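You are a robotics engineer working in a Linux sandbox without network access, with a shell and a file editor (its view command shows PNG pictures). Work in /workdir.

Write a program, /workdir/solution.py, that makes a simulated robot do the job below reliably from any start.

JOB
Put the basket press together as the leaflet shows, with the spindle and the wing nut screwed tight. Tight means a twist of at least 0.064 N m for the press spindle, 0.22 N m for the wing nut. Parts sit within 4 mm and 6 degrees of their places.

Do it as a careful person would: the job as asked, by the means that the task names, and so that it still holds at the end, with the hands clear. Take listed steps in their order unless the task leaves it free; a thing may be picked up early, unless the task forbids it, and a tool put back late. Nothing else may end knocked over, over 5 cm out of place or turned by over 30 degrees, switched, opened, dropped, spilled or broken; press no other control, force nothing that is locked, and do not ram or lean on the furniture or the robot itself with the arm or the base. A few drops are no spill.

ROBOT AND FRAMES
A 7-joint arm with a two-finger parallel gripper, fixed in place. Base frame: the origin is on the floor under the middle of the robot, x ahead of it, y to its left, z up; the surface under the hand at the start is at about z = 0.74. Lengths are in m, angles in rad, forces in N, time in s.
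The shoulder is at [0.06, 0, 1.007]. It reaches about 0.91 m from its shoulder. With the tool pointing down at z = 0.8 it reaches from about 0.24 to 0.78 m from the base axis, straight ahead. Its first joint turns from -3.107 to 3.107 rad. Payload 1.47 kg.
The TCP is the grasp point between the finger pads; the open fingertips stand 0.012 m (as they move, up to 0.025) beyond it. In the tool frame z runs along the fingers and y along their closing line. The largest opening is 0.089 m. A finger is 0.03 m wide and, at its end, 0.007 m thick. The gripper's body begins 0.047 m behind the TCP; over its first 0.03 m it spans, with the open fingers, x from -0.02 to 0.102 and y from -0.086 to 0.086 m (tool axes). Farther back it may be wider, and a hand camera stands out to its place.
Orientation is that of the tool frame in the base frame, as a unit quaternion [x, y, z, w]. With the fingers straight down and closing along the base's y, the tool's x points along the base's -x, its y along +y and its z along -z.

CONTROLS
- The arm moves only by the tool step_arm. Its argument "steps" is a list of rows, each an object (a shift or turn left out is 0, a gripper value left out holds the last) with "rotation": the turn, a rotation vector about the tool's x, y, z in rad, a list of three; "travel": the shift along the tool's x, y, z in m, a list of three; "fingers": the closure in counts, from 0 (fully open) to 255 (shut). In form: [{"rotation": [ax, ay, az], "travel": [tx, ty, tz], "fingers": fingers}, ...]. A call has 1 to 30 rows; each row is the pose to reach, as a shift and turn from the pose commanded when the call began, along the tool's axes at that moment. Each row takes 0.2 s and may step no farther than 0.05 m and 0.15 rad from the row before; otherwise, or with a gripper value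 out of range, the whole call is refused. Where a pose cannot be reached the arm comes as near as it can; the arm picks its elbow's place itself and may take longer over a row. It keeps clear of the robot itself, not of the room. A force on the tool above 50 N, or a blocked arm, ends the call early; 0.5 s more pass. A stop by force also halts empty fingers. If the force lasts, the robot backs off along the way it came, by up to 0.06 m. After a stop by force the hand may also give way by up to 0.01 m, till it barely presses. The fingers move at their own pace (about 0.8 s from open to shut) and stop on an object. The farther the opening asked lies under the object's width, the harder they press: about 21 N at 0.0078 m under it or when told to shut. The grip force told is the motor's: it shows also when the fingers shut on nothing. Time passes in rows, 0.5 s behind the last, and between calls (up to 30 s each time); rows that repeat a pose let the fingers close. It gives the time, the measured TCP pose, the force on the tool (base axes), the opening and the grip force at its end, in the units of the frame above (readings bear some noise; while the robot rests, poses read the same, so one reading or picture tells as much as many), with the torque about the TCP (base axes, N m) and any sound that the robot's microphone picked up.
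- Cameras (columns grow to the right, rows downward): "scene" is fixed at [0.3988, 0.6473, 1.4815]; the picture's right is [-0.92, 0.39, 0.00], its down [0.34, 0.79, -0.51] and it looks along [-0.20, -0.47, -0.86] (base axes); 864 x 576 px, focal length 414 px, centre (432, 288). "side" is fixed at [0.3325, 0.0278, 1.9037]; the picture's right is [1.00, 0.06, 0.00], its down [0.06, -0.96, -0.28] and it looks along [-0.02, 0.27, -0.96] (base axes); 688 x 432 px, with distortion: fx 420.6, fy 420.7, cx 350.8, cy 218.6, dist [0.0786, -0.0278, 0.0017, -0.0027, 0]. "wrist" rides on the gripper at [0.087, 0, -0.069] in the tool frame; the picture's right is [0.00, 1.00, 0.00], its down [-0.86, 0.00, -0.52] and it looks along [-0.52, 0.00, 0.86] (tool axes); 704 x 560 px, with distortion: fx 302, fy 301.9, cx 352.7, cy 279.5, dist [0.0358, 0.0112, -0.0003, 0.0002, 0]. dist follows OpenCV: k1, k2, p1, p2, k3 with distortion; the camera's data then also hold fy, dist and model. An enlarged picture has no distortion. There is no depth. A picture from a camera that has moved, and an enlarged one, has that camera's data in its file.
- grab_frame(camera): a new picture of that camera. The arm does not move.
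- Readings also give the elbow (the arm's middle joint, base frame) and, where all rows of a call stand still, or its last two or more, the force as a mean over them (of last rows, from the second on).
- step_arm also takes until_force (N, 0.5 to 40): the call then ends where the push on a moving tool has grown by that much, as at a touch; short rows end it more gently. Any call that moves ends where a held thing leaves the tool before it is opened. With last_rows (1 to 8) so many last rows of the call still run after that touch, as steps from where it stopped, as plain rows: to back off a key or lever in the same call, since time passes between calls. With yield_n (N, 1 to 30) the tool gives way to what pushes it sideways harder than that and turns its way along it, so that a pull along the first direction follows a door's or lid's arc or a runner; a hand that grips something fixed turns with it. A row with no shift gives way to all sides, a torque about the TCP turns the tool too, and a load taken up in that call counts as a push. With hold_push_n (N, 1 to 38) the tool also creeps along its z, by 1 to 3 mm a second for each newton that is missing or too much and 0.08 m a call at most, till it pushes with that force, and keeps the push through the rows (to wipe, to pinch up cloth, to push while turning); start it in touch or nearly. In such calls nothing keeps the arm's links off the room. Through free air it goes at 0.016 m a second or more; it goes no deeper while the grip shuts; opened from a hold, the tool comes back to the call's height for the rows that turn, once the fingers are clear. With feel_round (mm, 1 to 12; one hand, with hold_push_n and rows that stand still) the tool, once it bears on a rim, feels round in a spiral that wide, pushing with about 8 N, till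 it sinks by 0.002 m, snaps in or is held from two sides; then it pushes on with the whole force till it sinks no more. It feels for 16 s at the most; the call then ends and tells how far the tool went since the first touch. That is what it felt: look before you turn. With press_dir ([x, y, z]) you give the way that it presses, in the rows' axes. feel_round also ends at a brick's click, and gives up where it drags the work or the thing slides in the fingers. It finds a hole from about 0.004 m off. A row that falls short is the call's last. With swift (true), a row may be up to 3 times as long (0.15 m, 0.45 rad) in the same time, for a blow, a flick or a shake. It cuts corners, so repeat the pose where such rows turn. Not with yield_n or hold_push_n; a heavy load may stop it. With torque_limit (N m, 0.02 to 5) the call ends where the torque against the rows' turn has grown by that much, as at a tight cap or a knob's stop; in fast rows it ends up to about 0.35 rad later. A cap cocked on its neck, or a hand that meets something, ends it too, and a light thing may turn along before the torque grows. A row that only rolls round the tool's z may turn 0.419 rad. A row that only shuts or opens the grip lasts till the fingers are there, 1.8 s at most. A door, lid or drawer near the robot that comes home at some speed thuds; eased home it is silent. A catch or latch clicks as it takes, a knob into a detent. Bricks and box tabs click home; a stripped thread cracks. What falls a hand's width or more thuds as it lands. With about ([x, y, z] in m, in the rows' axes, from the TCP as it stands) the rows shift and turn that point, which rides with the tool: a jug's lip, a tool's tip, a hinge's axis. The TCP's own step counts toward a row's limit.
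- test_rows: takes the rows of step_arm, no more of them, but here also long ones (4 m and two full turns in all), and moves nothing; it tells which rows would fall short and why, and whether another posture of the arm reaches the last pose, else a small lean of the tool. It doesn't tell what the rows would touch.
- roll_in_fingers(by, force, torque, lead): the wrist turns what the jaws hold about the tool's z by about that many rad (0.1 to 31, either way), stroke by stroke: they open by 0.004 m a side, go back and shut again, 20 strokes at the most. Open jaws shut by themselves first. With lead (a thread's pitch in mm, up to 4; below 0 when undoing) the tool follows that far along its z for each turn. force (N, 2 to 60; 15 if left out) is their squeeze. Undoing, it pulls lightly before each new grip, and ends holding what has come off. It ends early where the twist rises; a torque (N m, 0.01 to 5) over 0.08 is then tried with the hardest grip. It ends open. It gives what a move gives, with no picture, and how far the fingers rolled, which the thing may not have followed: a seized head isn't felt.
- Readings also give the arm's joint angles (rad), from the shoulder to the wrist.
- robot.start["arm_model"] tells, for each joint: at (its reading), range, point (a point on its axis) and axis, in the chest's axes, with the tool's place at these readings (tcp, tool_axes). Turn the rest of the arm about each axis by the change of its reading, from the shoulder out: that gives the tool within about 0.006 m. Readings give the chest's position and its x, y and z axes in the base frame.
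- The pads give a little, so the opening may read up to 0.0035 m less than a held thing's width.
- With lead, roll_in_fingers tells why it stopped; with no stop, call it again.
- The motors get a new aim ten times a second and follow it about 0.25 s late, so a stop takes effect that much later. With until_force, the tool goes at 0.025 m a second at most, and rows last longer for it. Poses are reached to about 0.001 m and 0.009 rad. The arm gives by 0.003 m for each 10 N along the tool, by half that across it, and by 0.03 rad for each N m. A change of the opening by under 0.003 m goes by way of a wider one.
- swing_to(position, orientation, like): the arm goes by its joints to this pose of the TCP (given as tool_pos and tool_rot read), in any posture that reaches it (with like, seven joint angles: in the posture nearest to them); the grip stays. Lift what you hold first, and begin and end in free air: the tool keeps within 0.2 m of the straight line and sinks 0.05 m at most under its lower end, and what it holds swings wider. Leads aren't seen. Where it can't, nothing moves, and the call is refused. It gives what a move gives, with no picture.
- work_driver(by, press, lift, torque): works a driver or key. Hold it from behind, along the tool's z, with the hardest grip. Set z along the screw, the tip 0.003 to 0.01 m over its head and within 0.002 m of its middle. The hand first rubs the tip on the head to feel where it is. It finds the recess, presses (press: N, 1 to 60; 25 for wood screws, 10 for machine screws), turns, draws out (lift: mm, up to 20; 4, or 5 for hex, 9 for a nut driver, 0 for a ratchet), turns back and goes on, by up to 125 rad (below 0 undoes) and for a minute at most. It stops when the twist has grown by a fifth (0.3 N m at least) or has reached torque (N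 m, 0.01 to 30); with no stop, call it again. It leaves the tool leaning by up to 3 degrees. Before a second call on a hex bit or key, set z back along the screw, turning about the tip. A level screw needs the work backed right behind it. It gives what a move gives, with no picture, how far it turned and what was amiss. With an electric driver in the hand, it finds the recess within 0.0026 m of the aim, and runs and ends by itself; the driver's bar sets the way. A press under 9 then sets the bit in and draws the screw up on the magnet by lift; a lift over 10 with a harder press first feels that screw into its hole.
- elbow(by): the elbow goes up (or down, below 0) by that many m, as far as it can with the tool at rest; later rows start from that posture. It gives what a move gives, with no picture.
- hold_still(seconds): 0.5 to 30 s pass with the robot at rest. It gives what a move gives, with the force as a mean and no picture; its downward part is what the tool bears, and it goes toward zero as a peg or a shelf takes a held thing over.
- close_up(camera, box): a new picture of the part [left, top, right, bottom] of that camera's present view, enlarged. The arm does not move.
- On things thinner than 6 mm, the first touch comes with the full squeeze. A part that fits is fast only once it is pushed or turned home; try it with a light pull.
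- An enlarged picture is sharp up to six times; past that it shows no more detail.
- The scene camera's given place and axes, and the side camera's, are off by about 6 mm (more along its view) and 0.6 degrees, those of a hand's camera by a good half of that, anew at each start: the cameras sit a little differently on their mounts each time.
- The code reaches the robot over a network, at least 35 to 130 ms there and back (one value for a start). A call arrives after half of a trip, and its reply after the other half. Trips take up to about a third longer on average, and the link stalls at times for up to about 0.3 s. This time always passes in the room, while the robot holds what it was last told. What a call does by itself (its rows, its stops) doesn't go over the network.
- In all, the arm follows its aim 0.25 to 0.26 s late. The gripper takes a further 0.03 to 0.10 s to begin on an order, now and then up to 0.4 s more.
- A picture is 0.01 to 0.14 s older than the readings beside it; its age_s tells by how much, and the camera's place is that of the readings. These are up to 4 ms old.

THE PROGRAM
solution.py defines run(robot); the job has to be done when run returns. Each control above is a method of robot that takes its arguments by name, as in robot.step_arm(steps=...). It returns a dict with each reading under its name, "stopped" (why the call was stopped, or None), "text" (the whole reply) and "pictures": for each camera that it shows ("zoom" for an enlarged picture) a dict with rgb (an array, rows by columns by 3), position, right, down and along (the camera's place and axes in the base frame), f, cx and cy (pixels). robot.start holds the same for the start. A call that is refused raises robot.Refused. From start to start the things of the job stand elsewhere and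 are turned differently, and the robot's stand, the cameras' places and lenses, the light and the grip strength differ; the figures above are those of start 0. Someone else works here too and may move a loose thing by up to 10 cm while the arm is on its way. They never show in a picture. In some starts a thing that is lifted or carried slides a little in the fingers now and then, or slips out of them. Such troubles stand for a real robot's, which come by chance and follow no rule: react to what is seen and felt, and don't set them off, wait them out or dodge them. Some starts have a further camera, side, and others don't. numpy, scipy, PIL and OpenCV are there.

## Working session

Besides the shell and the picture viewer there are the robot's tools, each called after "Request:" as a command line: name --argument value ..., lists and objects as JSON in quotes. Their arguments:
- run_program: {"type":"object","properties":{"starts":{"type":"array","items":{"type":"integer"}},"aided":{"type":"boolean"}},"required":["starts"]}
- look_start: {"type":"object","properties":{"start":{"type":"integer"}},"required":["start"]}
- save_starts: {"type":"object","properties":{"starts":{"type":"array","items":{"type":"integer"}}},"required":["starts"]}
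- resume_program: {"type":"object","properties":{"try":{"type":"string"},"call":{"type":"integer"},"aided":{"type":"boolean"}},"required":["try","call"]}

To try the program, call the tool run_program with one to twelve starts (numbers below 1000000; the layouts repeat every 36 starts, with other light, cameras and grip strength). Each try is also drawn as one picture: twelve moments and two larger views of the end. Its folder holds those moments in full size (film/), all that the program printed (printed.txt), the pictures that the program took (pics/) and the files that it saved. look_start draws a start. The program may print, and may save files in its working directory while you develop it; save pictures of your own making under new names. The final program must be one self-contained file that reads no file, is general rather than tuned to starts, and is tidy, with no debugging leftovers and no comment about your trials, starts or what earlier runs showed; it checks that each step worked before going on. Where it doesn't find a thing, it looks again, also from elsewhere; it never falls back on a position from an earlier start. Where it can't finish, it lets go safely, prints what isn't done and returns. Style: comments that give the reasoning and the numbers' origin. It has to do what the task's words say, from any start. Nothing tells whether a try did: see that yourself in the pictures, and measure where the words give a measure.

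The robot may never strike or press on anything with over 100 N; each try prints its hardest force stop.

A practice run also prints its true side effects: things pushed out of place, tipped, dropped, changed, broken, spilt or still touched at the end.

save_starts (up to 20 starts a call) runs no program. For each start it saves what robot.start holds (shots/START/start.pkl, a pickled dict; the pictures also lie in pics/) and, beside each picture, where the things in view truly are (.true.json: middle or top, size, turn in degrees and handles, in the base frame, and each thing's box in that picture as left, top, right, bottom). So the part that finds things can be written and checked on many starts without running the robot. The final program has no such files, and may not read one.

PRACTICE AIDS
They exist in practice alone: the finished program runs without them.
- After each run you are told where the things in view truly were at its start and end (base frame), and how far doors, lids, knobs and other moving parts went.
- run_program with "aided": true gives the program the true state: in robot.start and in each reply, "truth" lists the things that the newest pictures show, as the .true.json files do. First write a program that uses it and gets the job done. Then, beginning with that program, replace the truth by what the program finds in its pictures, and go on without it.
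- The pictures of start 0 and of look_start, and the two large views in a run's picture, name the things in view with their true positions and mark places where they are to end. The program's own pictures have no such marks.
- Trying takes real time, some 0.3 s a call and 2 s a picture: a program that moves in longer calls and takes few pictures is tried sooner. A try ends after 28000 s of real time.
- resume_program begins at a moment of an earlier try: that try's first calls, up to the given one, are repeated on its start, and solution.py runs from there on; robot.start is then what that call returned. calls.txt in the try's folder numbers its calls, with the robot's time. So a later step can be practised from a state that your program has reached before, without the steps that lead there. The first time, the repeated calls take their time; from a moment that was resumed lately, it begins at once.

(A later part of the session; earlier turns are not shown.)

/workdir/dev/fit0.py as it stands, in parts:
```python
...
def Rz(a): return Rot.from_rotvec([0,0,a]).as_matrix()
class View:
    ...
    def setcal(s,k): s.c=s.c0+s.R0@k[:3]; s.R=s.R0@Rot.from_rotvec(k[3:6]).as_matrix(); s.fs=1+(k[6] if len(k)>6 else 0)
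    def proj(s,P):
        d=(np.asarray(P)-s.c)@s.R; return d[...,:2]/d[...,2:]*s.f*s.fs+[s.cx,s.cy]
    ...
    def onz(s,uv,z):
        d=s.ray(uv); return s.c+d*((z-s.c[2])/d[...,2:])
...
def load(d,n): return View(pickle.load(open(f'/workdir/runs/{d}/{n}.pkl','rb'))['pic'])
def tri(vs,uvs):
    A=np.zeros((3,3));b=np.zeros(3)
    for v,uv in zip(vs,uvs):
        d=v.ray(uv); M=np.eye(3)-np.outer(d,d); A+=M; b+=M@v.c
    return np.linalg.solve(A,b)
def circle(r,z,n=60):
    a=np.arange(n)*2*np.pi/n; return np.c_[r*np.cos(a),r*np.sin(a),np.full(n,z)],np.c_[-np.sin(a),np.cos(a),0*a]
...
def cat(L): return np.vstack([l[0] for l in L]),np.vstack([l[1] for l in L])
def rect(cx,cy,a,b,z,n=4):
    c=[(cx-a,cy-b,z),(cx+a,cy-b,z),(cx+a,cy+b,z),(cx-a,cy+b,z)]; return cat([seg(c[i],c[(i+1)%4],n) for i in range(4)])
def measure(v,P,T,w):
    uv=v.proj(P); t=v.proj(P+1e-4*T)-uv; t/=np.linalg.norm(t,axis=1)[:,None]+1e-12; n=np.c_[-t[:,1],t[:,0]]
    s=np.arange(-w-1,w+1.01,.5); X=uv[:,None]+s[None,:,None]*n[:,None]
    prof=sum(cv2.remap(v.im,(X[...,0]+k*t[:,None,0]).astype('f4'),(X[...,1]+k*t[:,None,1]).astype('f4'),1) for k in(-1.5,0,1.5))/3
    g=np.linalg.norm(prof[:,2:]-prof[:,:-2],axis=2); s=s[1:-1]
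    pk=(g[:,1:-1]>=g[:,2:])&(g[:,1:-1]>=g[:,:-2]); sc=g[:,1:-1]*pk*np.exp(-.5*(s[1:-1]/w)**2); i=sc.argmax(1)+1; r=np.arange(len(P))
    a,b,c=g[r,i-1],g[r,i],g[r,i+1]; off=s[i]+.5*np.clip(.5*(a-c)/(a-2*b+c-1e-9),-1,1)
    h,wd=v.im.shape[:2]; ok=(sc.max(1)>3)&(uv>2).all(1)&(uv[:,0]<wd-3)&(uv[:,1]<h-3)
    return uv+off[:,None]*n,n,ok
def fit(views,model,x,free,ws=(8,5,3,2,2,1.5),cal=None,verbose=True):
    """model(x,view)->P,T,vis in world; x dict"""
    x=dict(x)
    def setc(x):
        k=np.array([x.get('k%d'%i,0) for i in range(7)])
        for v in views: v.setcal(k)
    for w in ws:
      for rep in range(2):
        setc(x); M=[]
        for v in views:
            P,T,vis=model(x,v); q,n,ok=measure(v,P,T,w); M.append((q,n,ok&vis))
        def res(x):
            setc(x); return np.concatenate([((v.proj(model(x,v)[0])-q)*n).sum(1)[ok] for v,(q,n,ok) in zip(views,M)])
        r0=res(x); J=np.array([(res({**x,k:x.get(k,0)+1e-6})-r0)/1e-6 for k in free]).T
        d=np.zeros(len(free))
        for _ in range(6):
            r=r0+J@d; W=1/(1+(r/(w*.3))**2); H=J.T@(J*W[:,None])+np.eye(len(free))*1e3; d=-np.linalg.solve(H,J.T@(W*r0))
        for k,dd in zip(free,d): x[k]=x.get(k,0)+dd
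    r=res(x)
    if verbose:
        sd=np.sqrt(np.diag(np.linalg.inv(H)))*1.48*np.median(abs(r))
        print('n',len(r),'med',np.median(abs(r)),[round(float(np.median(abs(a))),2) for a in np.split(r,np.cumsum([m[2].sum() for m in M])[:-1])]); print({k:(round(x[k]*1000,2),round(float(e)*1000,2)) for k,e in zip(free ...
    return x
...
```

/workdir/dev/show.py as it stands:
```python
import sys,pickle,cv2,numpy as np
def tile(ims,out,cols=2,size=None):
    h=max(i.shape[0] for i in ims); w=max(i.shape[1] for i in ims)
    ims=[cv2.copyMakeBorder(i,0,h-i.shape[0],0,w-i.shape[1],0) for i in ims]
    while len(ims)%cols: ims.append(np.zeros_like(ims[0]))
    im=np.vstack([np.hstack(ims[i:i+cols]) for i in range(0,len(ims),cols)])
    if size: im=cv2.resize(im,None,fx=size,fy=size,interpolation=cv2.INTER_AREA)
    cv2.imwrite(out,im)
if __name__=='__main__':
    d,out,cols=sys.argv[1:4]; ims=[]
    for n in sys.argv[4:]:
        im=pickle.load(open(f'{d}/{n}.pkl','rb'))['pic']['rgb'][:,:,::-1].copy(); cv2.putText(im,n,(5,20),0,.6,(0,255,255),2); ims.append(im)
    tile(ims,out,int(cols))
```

View /workdir/dev/a.jpg

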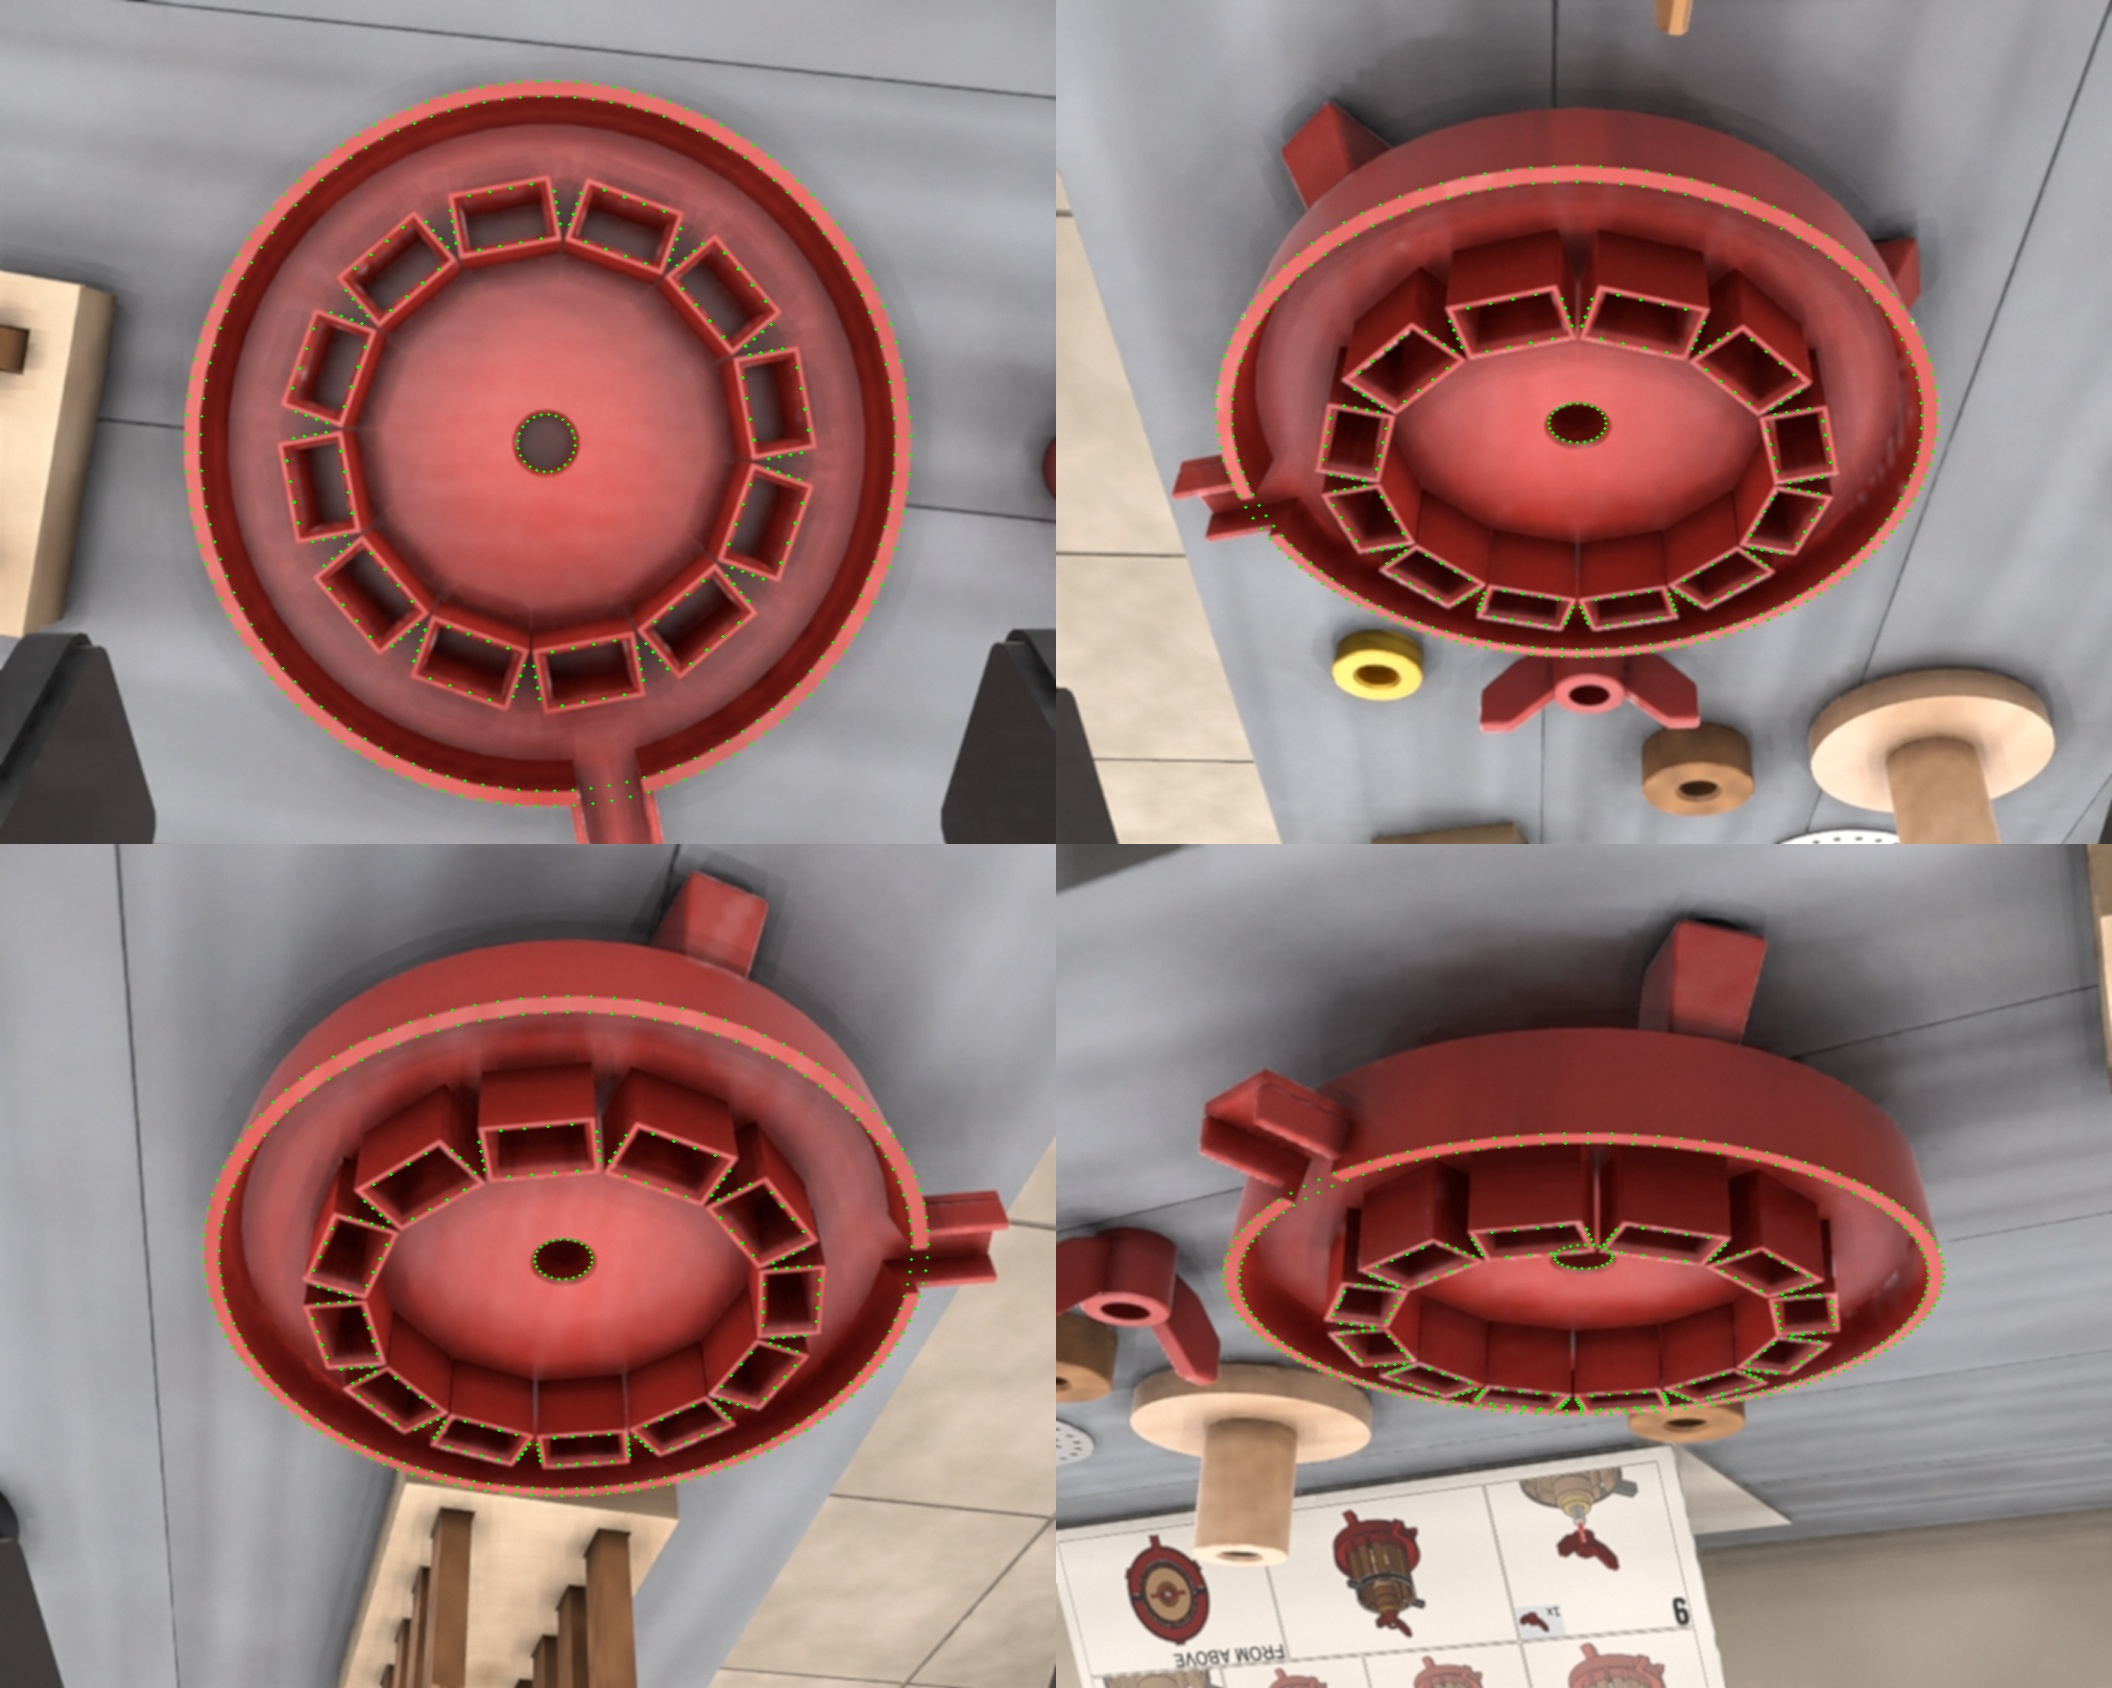

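```bash
cd /workdir/dev; python3 - <<'E'
s=open('fit0.py').read()
s=s.replace("def measure(v,P,T,w):","def measure(v,P,T,w,kind=None):")
s=s.replace("g=np.linalg.norm(prof[:,2:]-prof[:,:-2],axis=2); s=s[1:-1]","""g=np.linalg.norm(prof[:,2:]-prof[:,:-2],axis=2); s=s[1:-1]
    if kind is not None:
        from scipy.ndimage import gaussian_filter1d as gf
        L=prof.sum(2); rid=np.maximum(0,gf(L,1.5,axis=1)-gf(L,4,axis=1))[:,1:-1]; d=(L[:,2:]-L[:,:-2])/1.7
        g=np.where(kind[:,None]==2,rid,g); g=np.where(abs(kind[:,None])==1,np.maximum(0,d*kind[:,None]),g)""")
s=s.replace("P,T,vis=model(x,v); q,n,ok=measure(v,P,T,w)","P,T,vis,*kd=model(x,v); q,n,ok=measure(v,P,T,w,*kd)").replace("P,T,vis=model(x,v)\n","P,T,vis,*_=model(x,v)\n")
s=s.replace("round(x[k]*1000,2)","round(float(x[k])*1000,2)")
open('fit0.py','w').write(s)
E
cat > m_pan.py <<'E'
from fit0 import *
V=[load('005_start23',f'pan{i}') for i in range(4)]
def model(x,v):
    L=[]
    for k in range(12):
        R=Rz(k*np.pi/6); P,T=rect(x['rs'],0,x['b'],x['a'],x['zs']); L.append((P@R.T,T@R.T))
    L+=[circle(x['ro'],x['zr'],120),circle(x['ri'],x['zr'],120),circle(x['rh'],x['zf'],24)]
    P,T=cat(L); R=Rz(x['yaw']); kind=np.zeros(len(P)); kind[:192]=2
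    return P@R.T+[x['x'],x['y'],0],T@R.T,np.ones(len(P),bool),kind
x=dict(x=.4989,y=.047,yaw=-2.858,rs=.0627,a=.0133,b=.0075,zs=.807,zr=.799,ro=.1,ri=.096,rh=.008,zf=.784,k0=.0007,k1=-.0009,k2=.0059,k3=-.0018,k4=-.01125,k5=.00985)
x=fit(V,model,x,list(x),ws=(5,3,2,2,1.5,1.5))
y=fit(V,model,x,list(x)+['k6'],ws=(2,1.5,1.5))
x['ro']=.1
x=fit(V,model,x,[k for k in x if k!='ro'],ws=(2,1.5,1.5))
pickle.dump(x,open('cal23.pkl','wb'))
k=np.array([x['k%d'%i] for i in range(6)])
def rectify(name,centre,hw,z0,z1,res=.0001,top=None,yaw=0,d='005_start23'):
    v=load(d,name); v.setcal(k); c=np.r_[centre[:2],0]
    if top is None:
        n=v.c-c; n[2]=0; n/=np.linalg.norm(n); e=np.cross([0,0,1],n)
        if yaw: e=np.array([np.cos(yaw),np.sin(yaw),0])
        A,B=np.meshgrid(np.arange(-hw,hw,res),np.arange(z1,z0,-res)); P=c+A[...,None]*e+B[...,None]*[0,0,1]
    else:
        A,B=np.meshgrid(np.arange(-hw,hw,res),np.arange(z1,z0,-res)); P=c+A[...,None]*Rz(yaw)[:,0]+B[...,None]*Rz(yaw)[:,1]+[0,0,top]
    uv=v.proj(P).astype('f4'); im=cv2.remap(v.rgb,uv[...,0],uv[...,1],cv2.INTER_CUBIC)[:,:,::-1].copy(); ov=im.copy()
    for a in np.arange(np.ceil(-hw*200),hw*200):
        u=int(round((a/200+hw)/res)); cv2.line(ov,(u,0),(u,9999),(0,255,0),1)
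        if a%2==0: cv2.putText(im,'%d'%(a*5),(u+2,12),0,.4,(0,255,255),1)
    for b in np.arange(np.ceil(z0*200),z1*200):
        u=int(round((z1-b/200)/res)); cv2.line(ov,(0,u),(9999,u),(0,255,0),1)
        if b%2==0: cv2.putText(im,'%d'%(b*5),(0,u-2),0,.4,(0,255,255),1)
    return cv2.addWeighted(im,.75,ov,.25,0)
if __name__=='__main__':
    from show import tile
    c=np.array([x['x'],x['y']]); R=Rz(x['yaw'])[:2,:2]
    tile([rectify('pan0',c+R@[.062,0],.025,-.025,.025,.00006,top=x['zs'],yaw=x['yaw']),rectify('pan0',c+R@[-.062,0],.025,-.025,.025,.00006,top=x['zs'],yaw=x['yaw'])],'a.jpg')
E
python3 m_pan.py
```

```text
n 1775 med 0.18159824095390706 [0.2, 0.17, 0.17, 0.17]
{'x': (498.9, 0.01), 'y': (47.02, 0.01), 'yaw': (-2856.89, 0.21), 'rs': (61.85, 0.03), 'a': (13.15, 0.01), 'b': (8.19, 0.01), 'zs': (807.2, 0.02), 'zr': (799.12, 0.02), 'ro': (99.7, 0.05), 'ri': (95.48, 0.05), 'rh': (8.33, 0.02), 'zf': (783.95, 0.03), 'k0': (0.65, 0.05), 'k1': (-0.97, 0.03), 'k2': (5.99, 0.16), 'k3': (-2.2, 0.11), 'k4': (-11.08, 0.14), 'k5': (9.37, 0.15)}
n 1774 med 0.1839258578796259 [0.2, 0.17, 0.18, 0.17]
{'x': (498.89, 0.01), 'y': (47.02, 0.01), 'yaw': (-2856.99, 0.22), 'rs': (61.96, 0.07), 'a': (13.17, 0.02), 'b': (8.2, 0.01), 'zs': (807.24, 0.03), 'zr': (799.16, 0.03), 'ro': (99.87, 0.11), 'ri': (95.64, 0.11), 'rh': (8.34, 0.02), 'zf': (783.94, 0.03), 'k0': (0.66, 0.05), 'k1': (-0.96, 0.03), 'k2': (5.99, 0.16), 'k3': (-2.17, 0.11), 'k4': (-11.12, 0.14), 'k5': (9.46, 0.16), 'k6': (-1.83, 1.06)}
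n 1774 med 0.1803133945006751 [0.2, 0.16, 0.18, 0.16]
{'x': (498.89, 0.01), 'y': (47.01, 0.01), 'yaw': (-2856.86, 0.21), 'rs': (62.04, 0.01), 'a': (13.19, 0.01), 'b': (8.21, 0.01), 'zs': (807.29, 0.02), 'zr': (799.19, 0.02), 'ri': (95.76, 0.01), 'rh': (8.34, 0.02), 'zf': (784.0, 0.03), 'k0': (0.64, 0.05), 'k1': (-1.07, 0.03), 'k2': (5.0, 0.03), 'k3': (-2.55, 0.09), 'k4': (-11.06, 0.14), 'k5': (9.35, 0.15)}
```

View /workdir/dev/a.jpg

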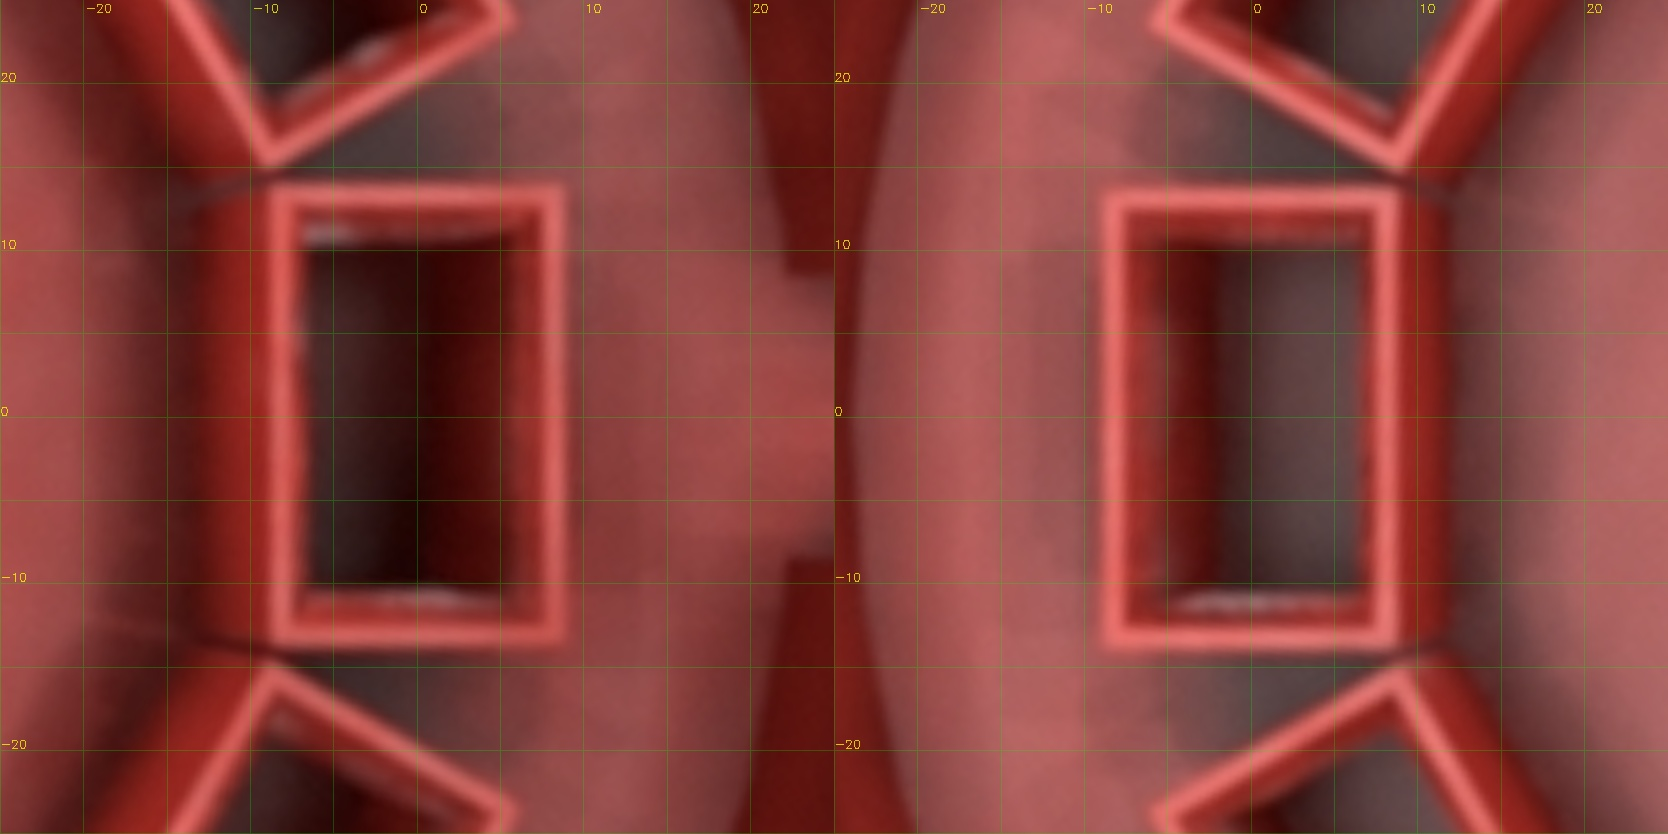

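```bash
cd /workdir/dev; cat > m_rest.py <<'E'
from fit0 import *
import io,contextlib
with contextlib.redirect_stdout(io.StringIO()): from m_pan import rectify,k
from show import tile
def LV(*n):
    V=[load('005_start23',a) for a in n]
    for v in V: v.setcal(k)
    return V
C={}
C['washer']=tri(LV('washer0','washer3'),[(444,224),(1072-704,352)])
C['block']=tri(LV('block0','block3'),[(432,798-563),(1074-704,933-563)])
C['nut']=tri(LV('nut0','nut1','nut3'),[(396,276),(1081-704,336),(1771-1408,331)])
C['spindle']=tri(LV('spindle0','spindle1'),[(385,832-563),(1081-704,1112-563)])
C['disc']=tri(LV('disc0','disc3'),[(1076-704,277),(1074-704,904-563)])
C['follower']=tri(LV('follower0','follower3'),[(1775-1408,281),(1780-1408,993-563)])
for n,c in C.items(): print(n,c)
v=LV('nut0')[0]; a=v.onz([(311,47),(485,505)],.78); print(a); yaw=np.arctan2(*(a[0]-a[1])[1::-1])
tile([rectify('washer3',C['washer'],.03,.73,.77,.0001),rectify('block3',C['block'],.03,.73,.78,.0001),rectify('disc3',C['disc'],.03,.73,.78,.0001),
 rectify('washer0',C['washer'],.03,-.025,.025,.0001,top=C['washer'][2]),rectify('block0',C['block'],.03,-.03,.03,.0001,top=C['block'][2]),rectify('disc0',C['disc'],.03,-.025,.025,.0001,top=C['disc'][2])],'a.jpg',3)
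tile([rectify('nut1',C['nut'],.05,.73,.80,.00012,yaw=yaw),rectify('nut0',C['nut'],.05,-.03,.03,.00012,top=C['nut'][2],yaw=yaw),rectify('follower3',C['follower'],.06,.73,.83,.00015),rectify('follower0',C['follower'],.05,-.035,.035,.00012,top=C['follower'][2])],'b.jpg',2)
tile([rectify('spindle1',C['spindle'],.02,.87,.95,.0001),rectify('spindle3',C['spindle'],.02,.77,.85,.0001),rectify('spindle0',C['spindle'],.02,-.02,.02,.0001,top=C['spindle'][2])],'c.jpg',3)
V=LV('spindle0','spindle1','spindle3')
print('stand', tri(V[:2],[(343,714-563),(1204-704,735-563)]),tri(V[:2],[(343,714-563),(1113-704,852-563)]),tri(V[:2],[(343,714-563),(1031-704,661-563)]),tri(V[:2],[(343,714-563),(953-704,796-563)]))
for z in(.775,.78,.785): print(z,V[0].onz([(343,714-563),(495,806-563),(402,959-563),(250,866-563)],z)[:,:2].ravel(),V[2].onz([(1658-1408,683-563),(1871-1408,684-563),(1853-1408,780-563),(1672-1408,779-563)],z)[:,:2].ravel())
E
python3 m_rest.py
```

```text
washer [ 0.4194 -0.1453  0.7516]
block [ 0.5624 -0.2228  0.7613]
nut [ 0.5086 -0.1332  0.7658]
spindle [ 0.4487 -0.3519  0.9395]
disc [ 0.6551 -0.3534  0.7636]
follower [ 0.6668 -0.1993  0.8136]
[[ 0.5516 -0.1299  0.78  ]
 [ 0.4654 -0.1368  0.78  ]]
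stand [ 0.4981 -0.3779  0.78  ] [ 0.4793 -0.3602  0.8484] [ 0.4816 -0.3455  0.7624] [ 0.4688 -0.3308  0.8498]
0.775 [ 0.4988 -0.3784  0.4216 -0.4018  0.398  -0.3239  0.4757 -0.3007] [ 0.4006 -0.3322  0.4788 -0.3095  0.5016 -0.3869  0.4233 -0.4094]
0.78 [ 0.4981 -0.3779  0.422  -0.401   0.3988 -0.3242  0.4753 -0.3014] [ 0.3991 -0.3243  0.4755 -0.3021  0.4979 -0.3778  0.4213 -0.3997]
0.785 [ 0.4975 -0.3775  0.4224 -0.4002  0.3996 -0.3246  0.475  -0.302 ] [ 0.3977 -0.3164  0.4723 -0.2948  0.4941 -0.3687  0.4193 -0.3901]
```

View /workdir/dev/a.jpg

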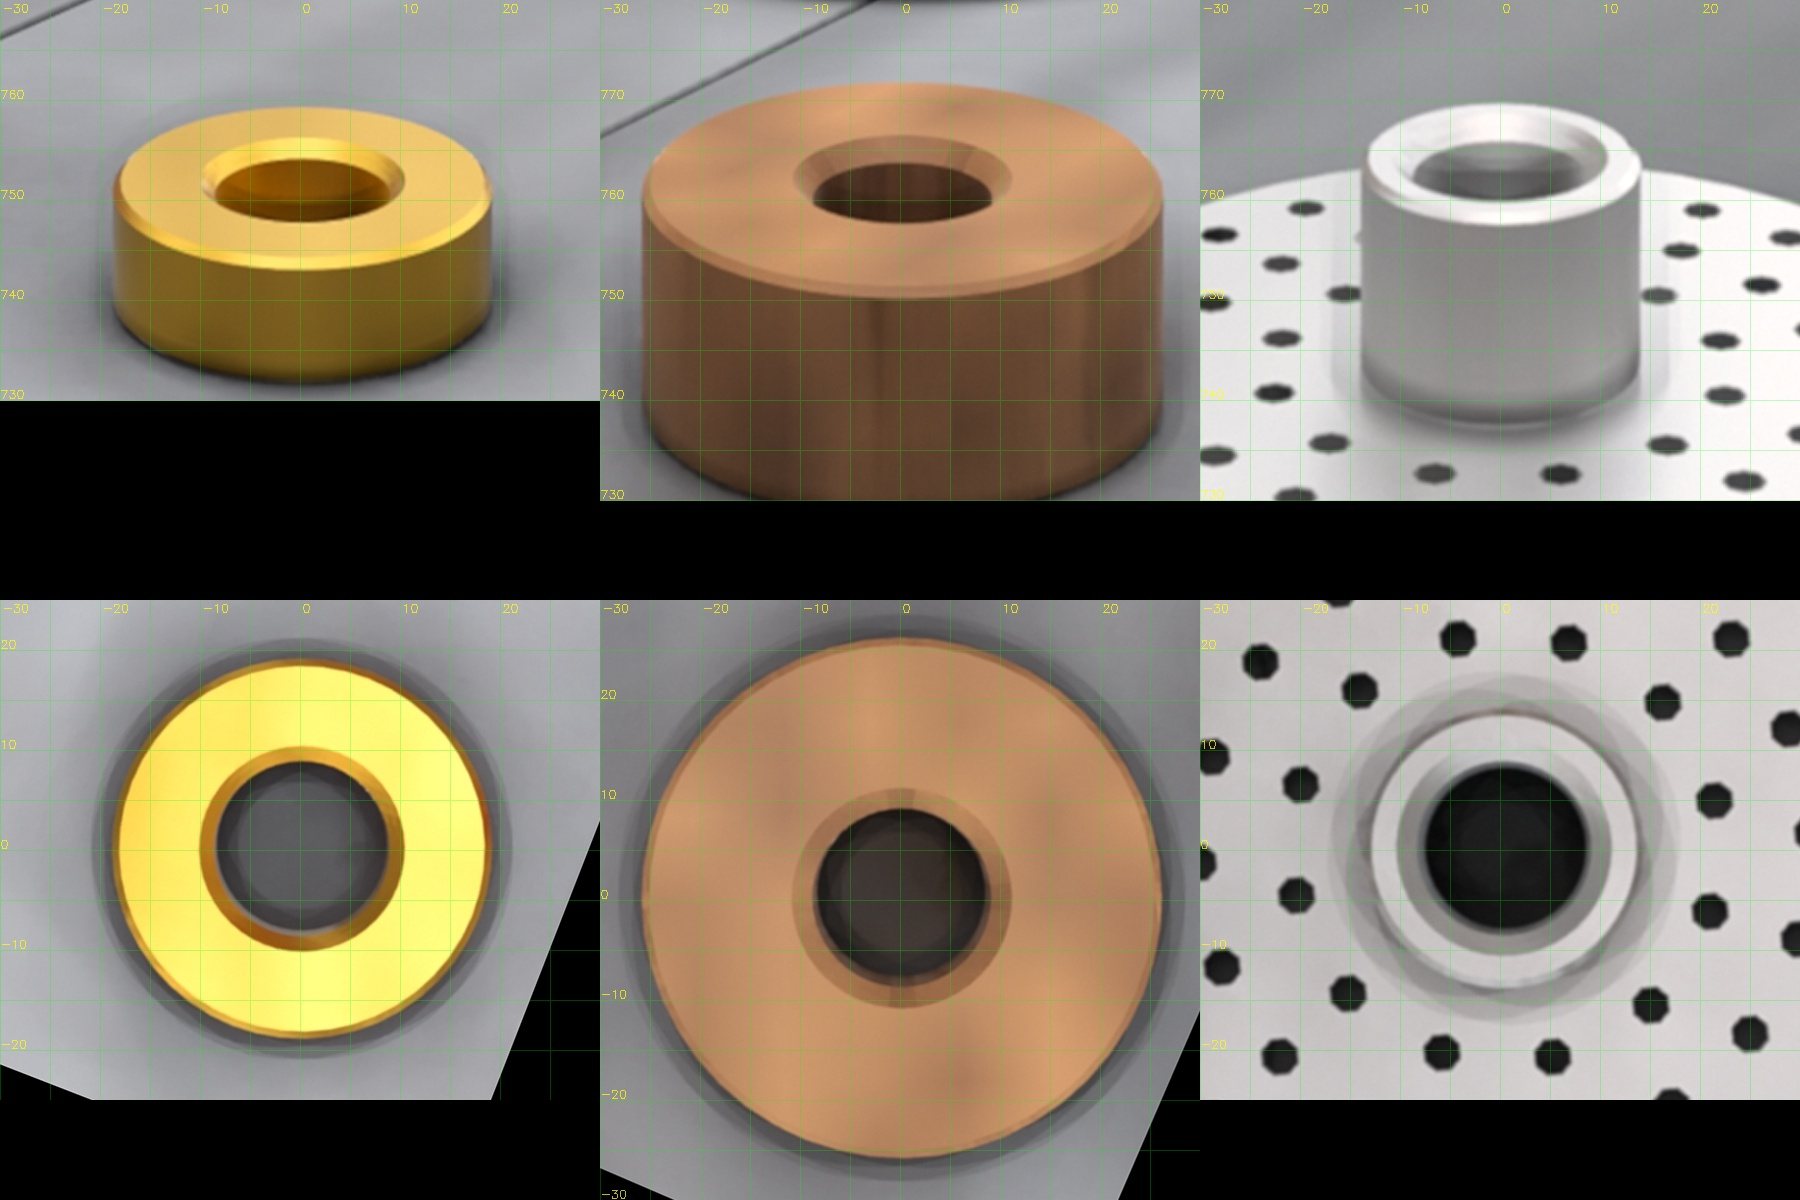

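View /workdir/dev/b.jpg

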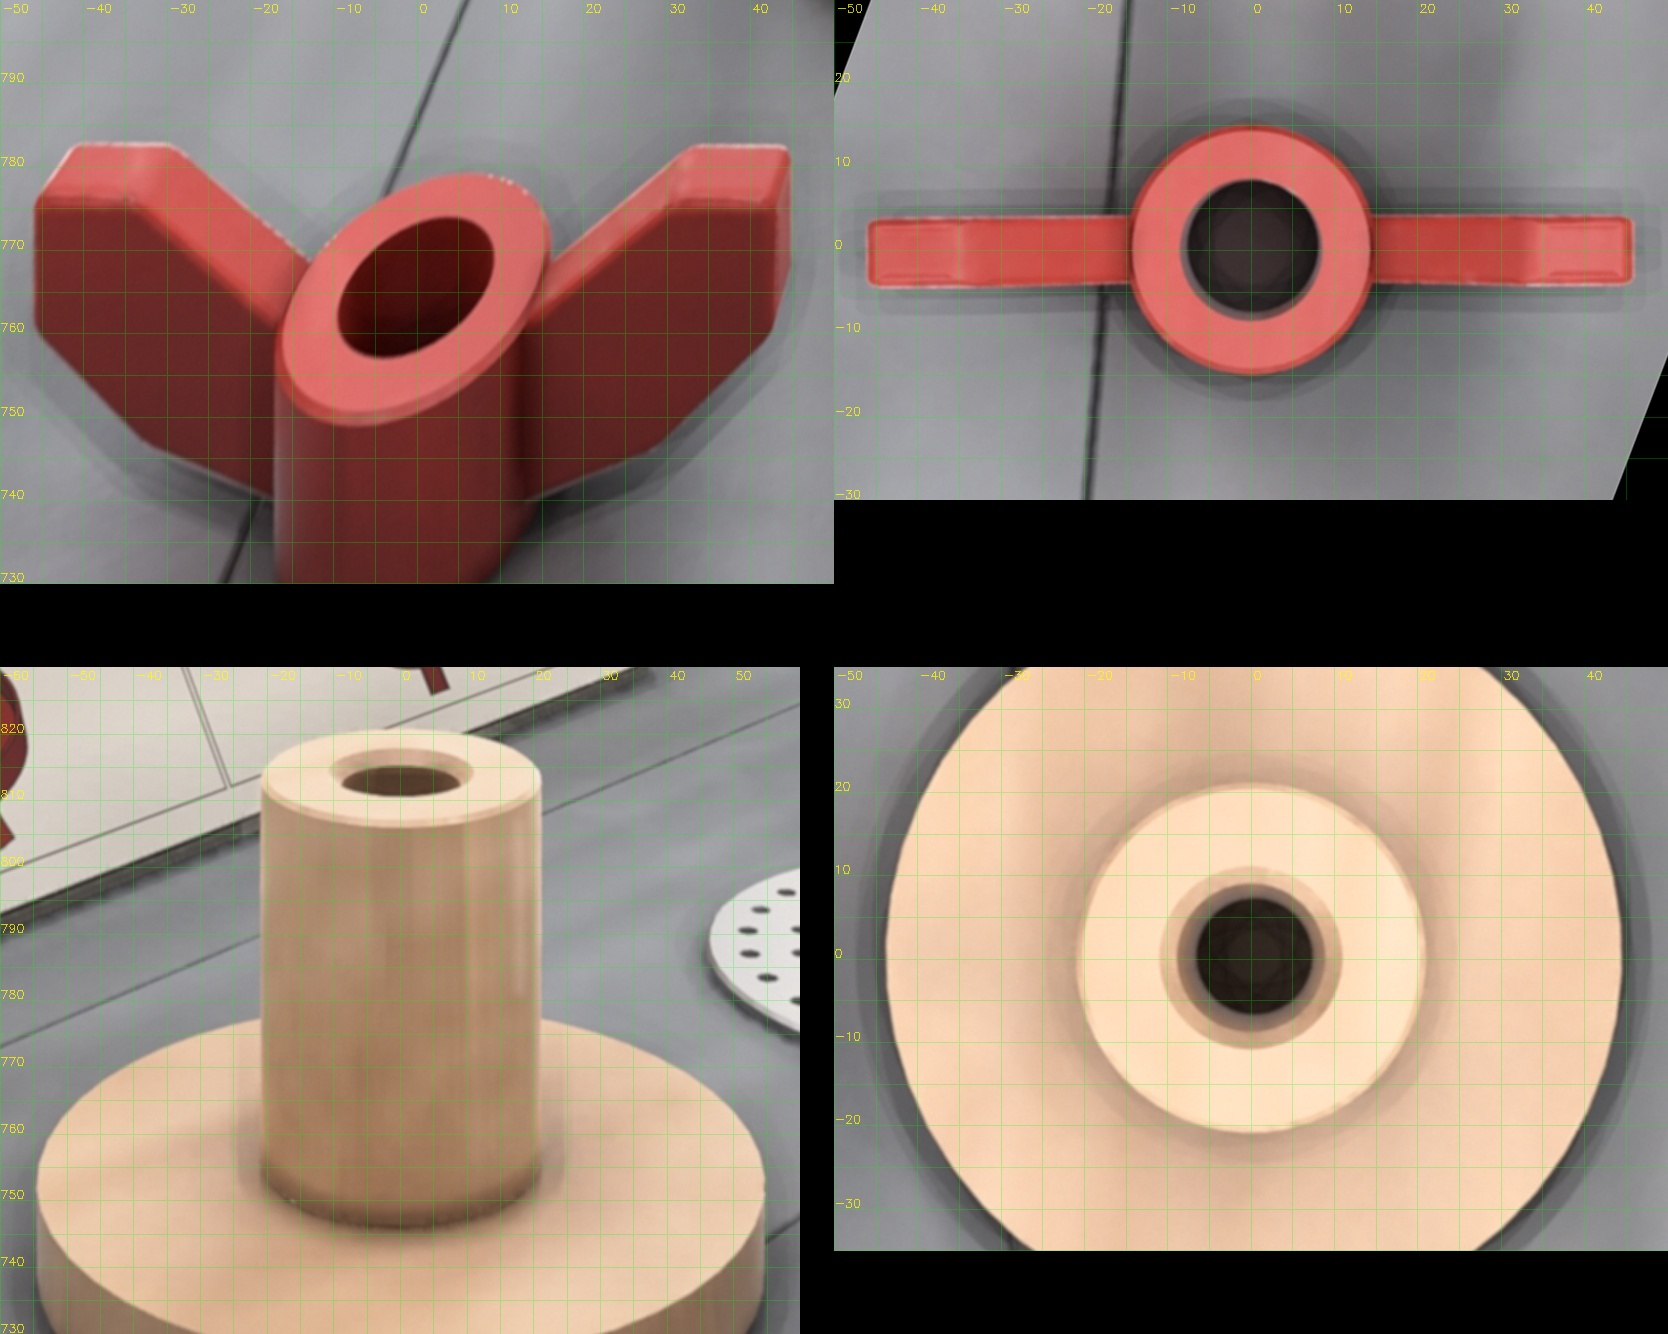

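View /workdir/dev/c.jpg

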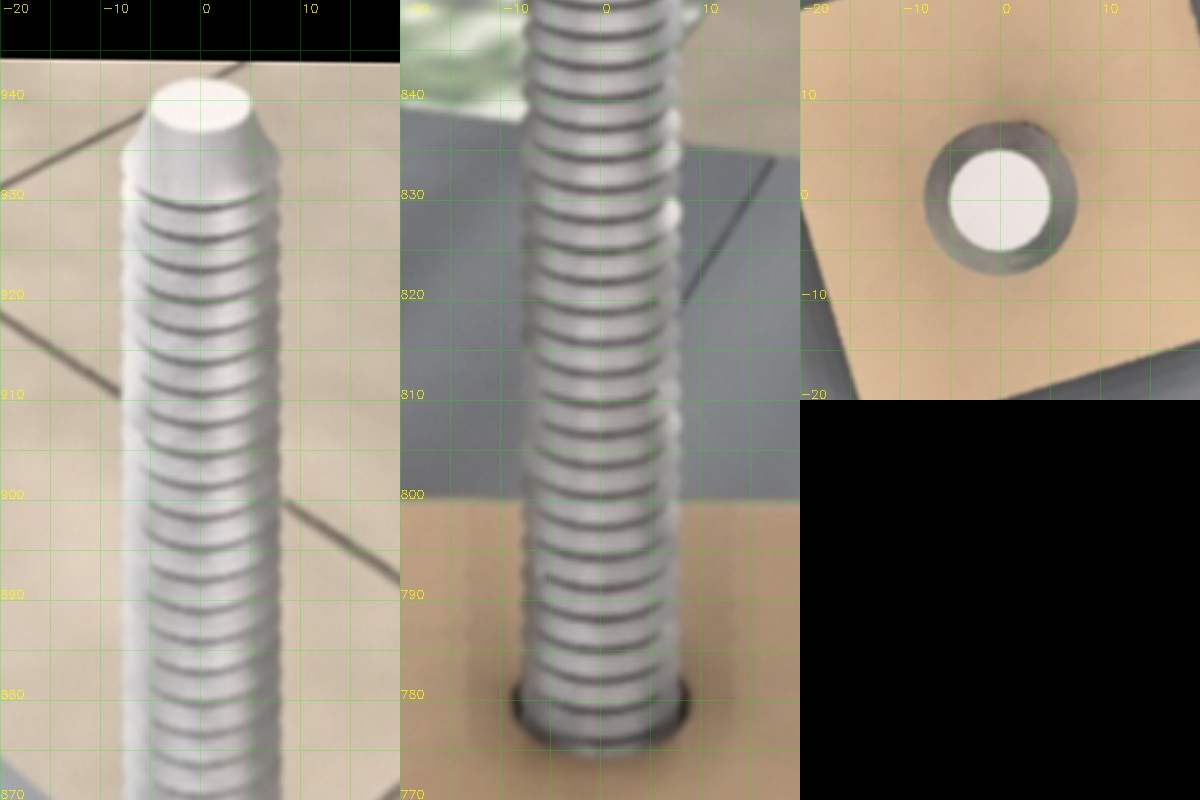

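```bash
cd /workdir/dev; cat > m_st.py <<'E'
from fit0 import *
import io,contextlib
with contextlib.redirect_stdout(io.StringIO()): from m_pan import rectify,k
from show import tile
def LV(*n):
    V=[load('005_start23',a) for a in n]
    for v in V: v.setcal(k)
    return V
V=LV('stave0','stave1','stave2','stave3')
print('rack corner',tri([V[0],V[2]],[(577,238),(624,739-563)]),tri([V[0],V[2]],[(390,524),(624,739-563)]),tri([V[0],V[1]],[(577,238),(818-704,208)]),tri([V[0],V[3]],[(390,524),(890-704,588-563)]),tri([V[0],V[3]],[(577,238),(912-704,780-563)]))
print(V[0].onz([(577,238),(390,524),(190,0),(0,272)],.765))
yaw=np.radians(-94); c=np.array([.446,.225])-[0,.001]; n=np.array([-np.sin(yaw),np.cos(yaw)])
tile([rectify('stave3',c-n*.006,.025,.755,.865,.00012,yaw=yaw),rectify('stave3',c,.025,.755,.865,.00012,yaw=yaw),rectify('stave0',[.510,.220],.025,-.025,.025,.0001,top=.856,yaw=yaw),rectify('stave0',[.510,.220],.025,-.025,.025,.0001,top=.841,yaw=yaw)],'a.jpg',4)
yaw=np.radians(76)
tile([rectify('hoop0',[.763,.297],.105,-.075,.075,.00014,top=.755,yaw=yaw),rectify('hoop3',[.763,.297],.105,.72,.78,.00014,yaw=yaw)],'b.jpg',1)
E
python3 m_st.py
```

```text
rack corner [0.4999 0.1809 0.8451] [0.4223 0.201  0.7691] [0.4773 0.1914 0.761 ] [0.422  0.2011 0.7677] [0.5309 0.1935 0.7674]
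[[0.5312 0.1935 0.765 ]
 [0.4214 0.2004 0.765 ]
 [0.5366 0.3396 0.765 ]
 [0.4301 0.35   0.765 ]]
```

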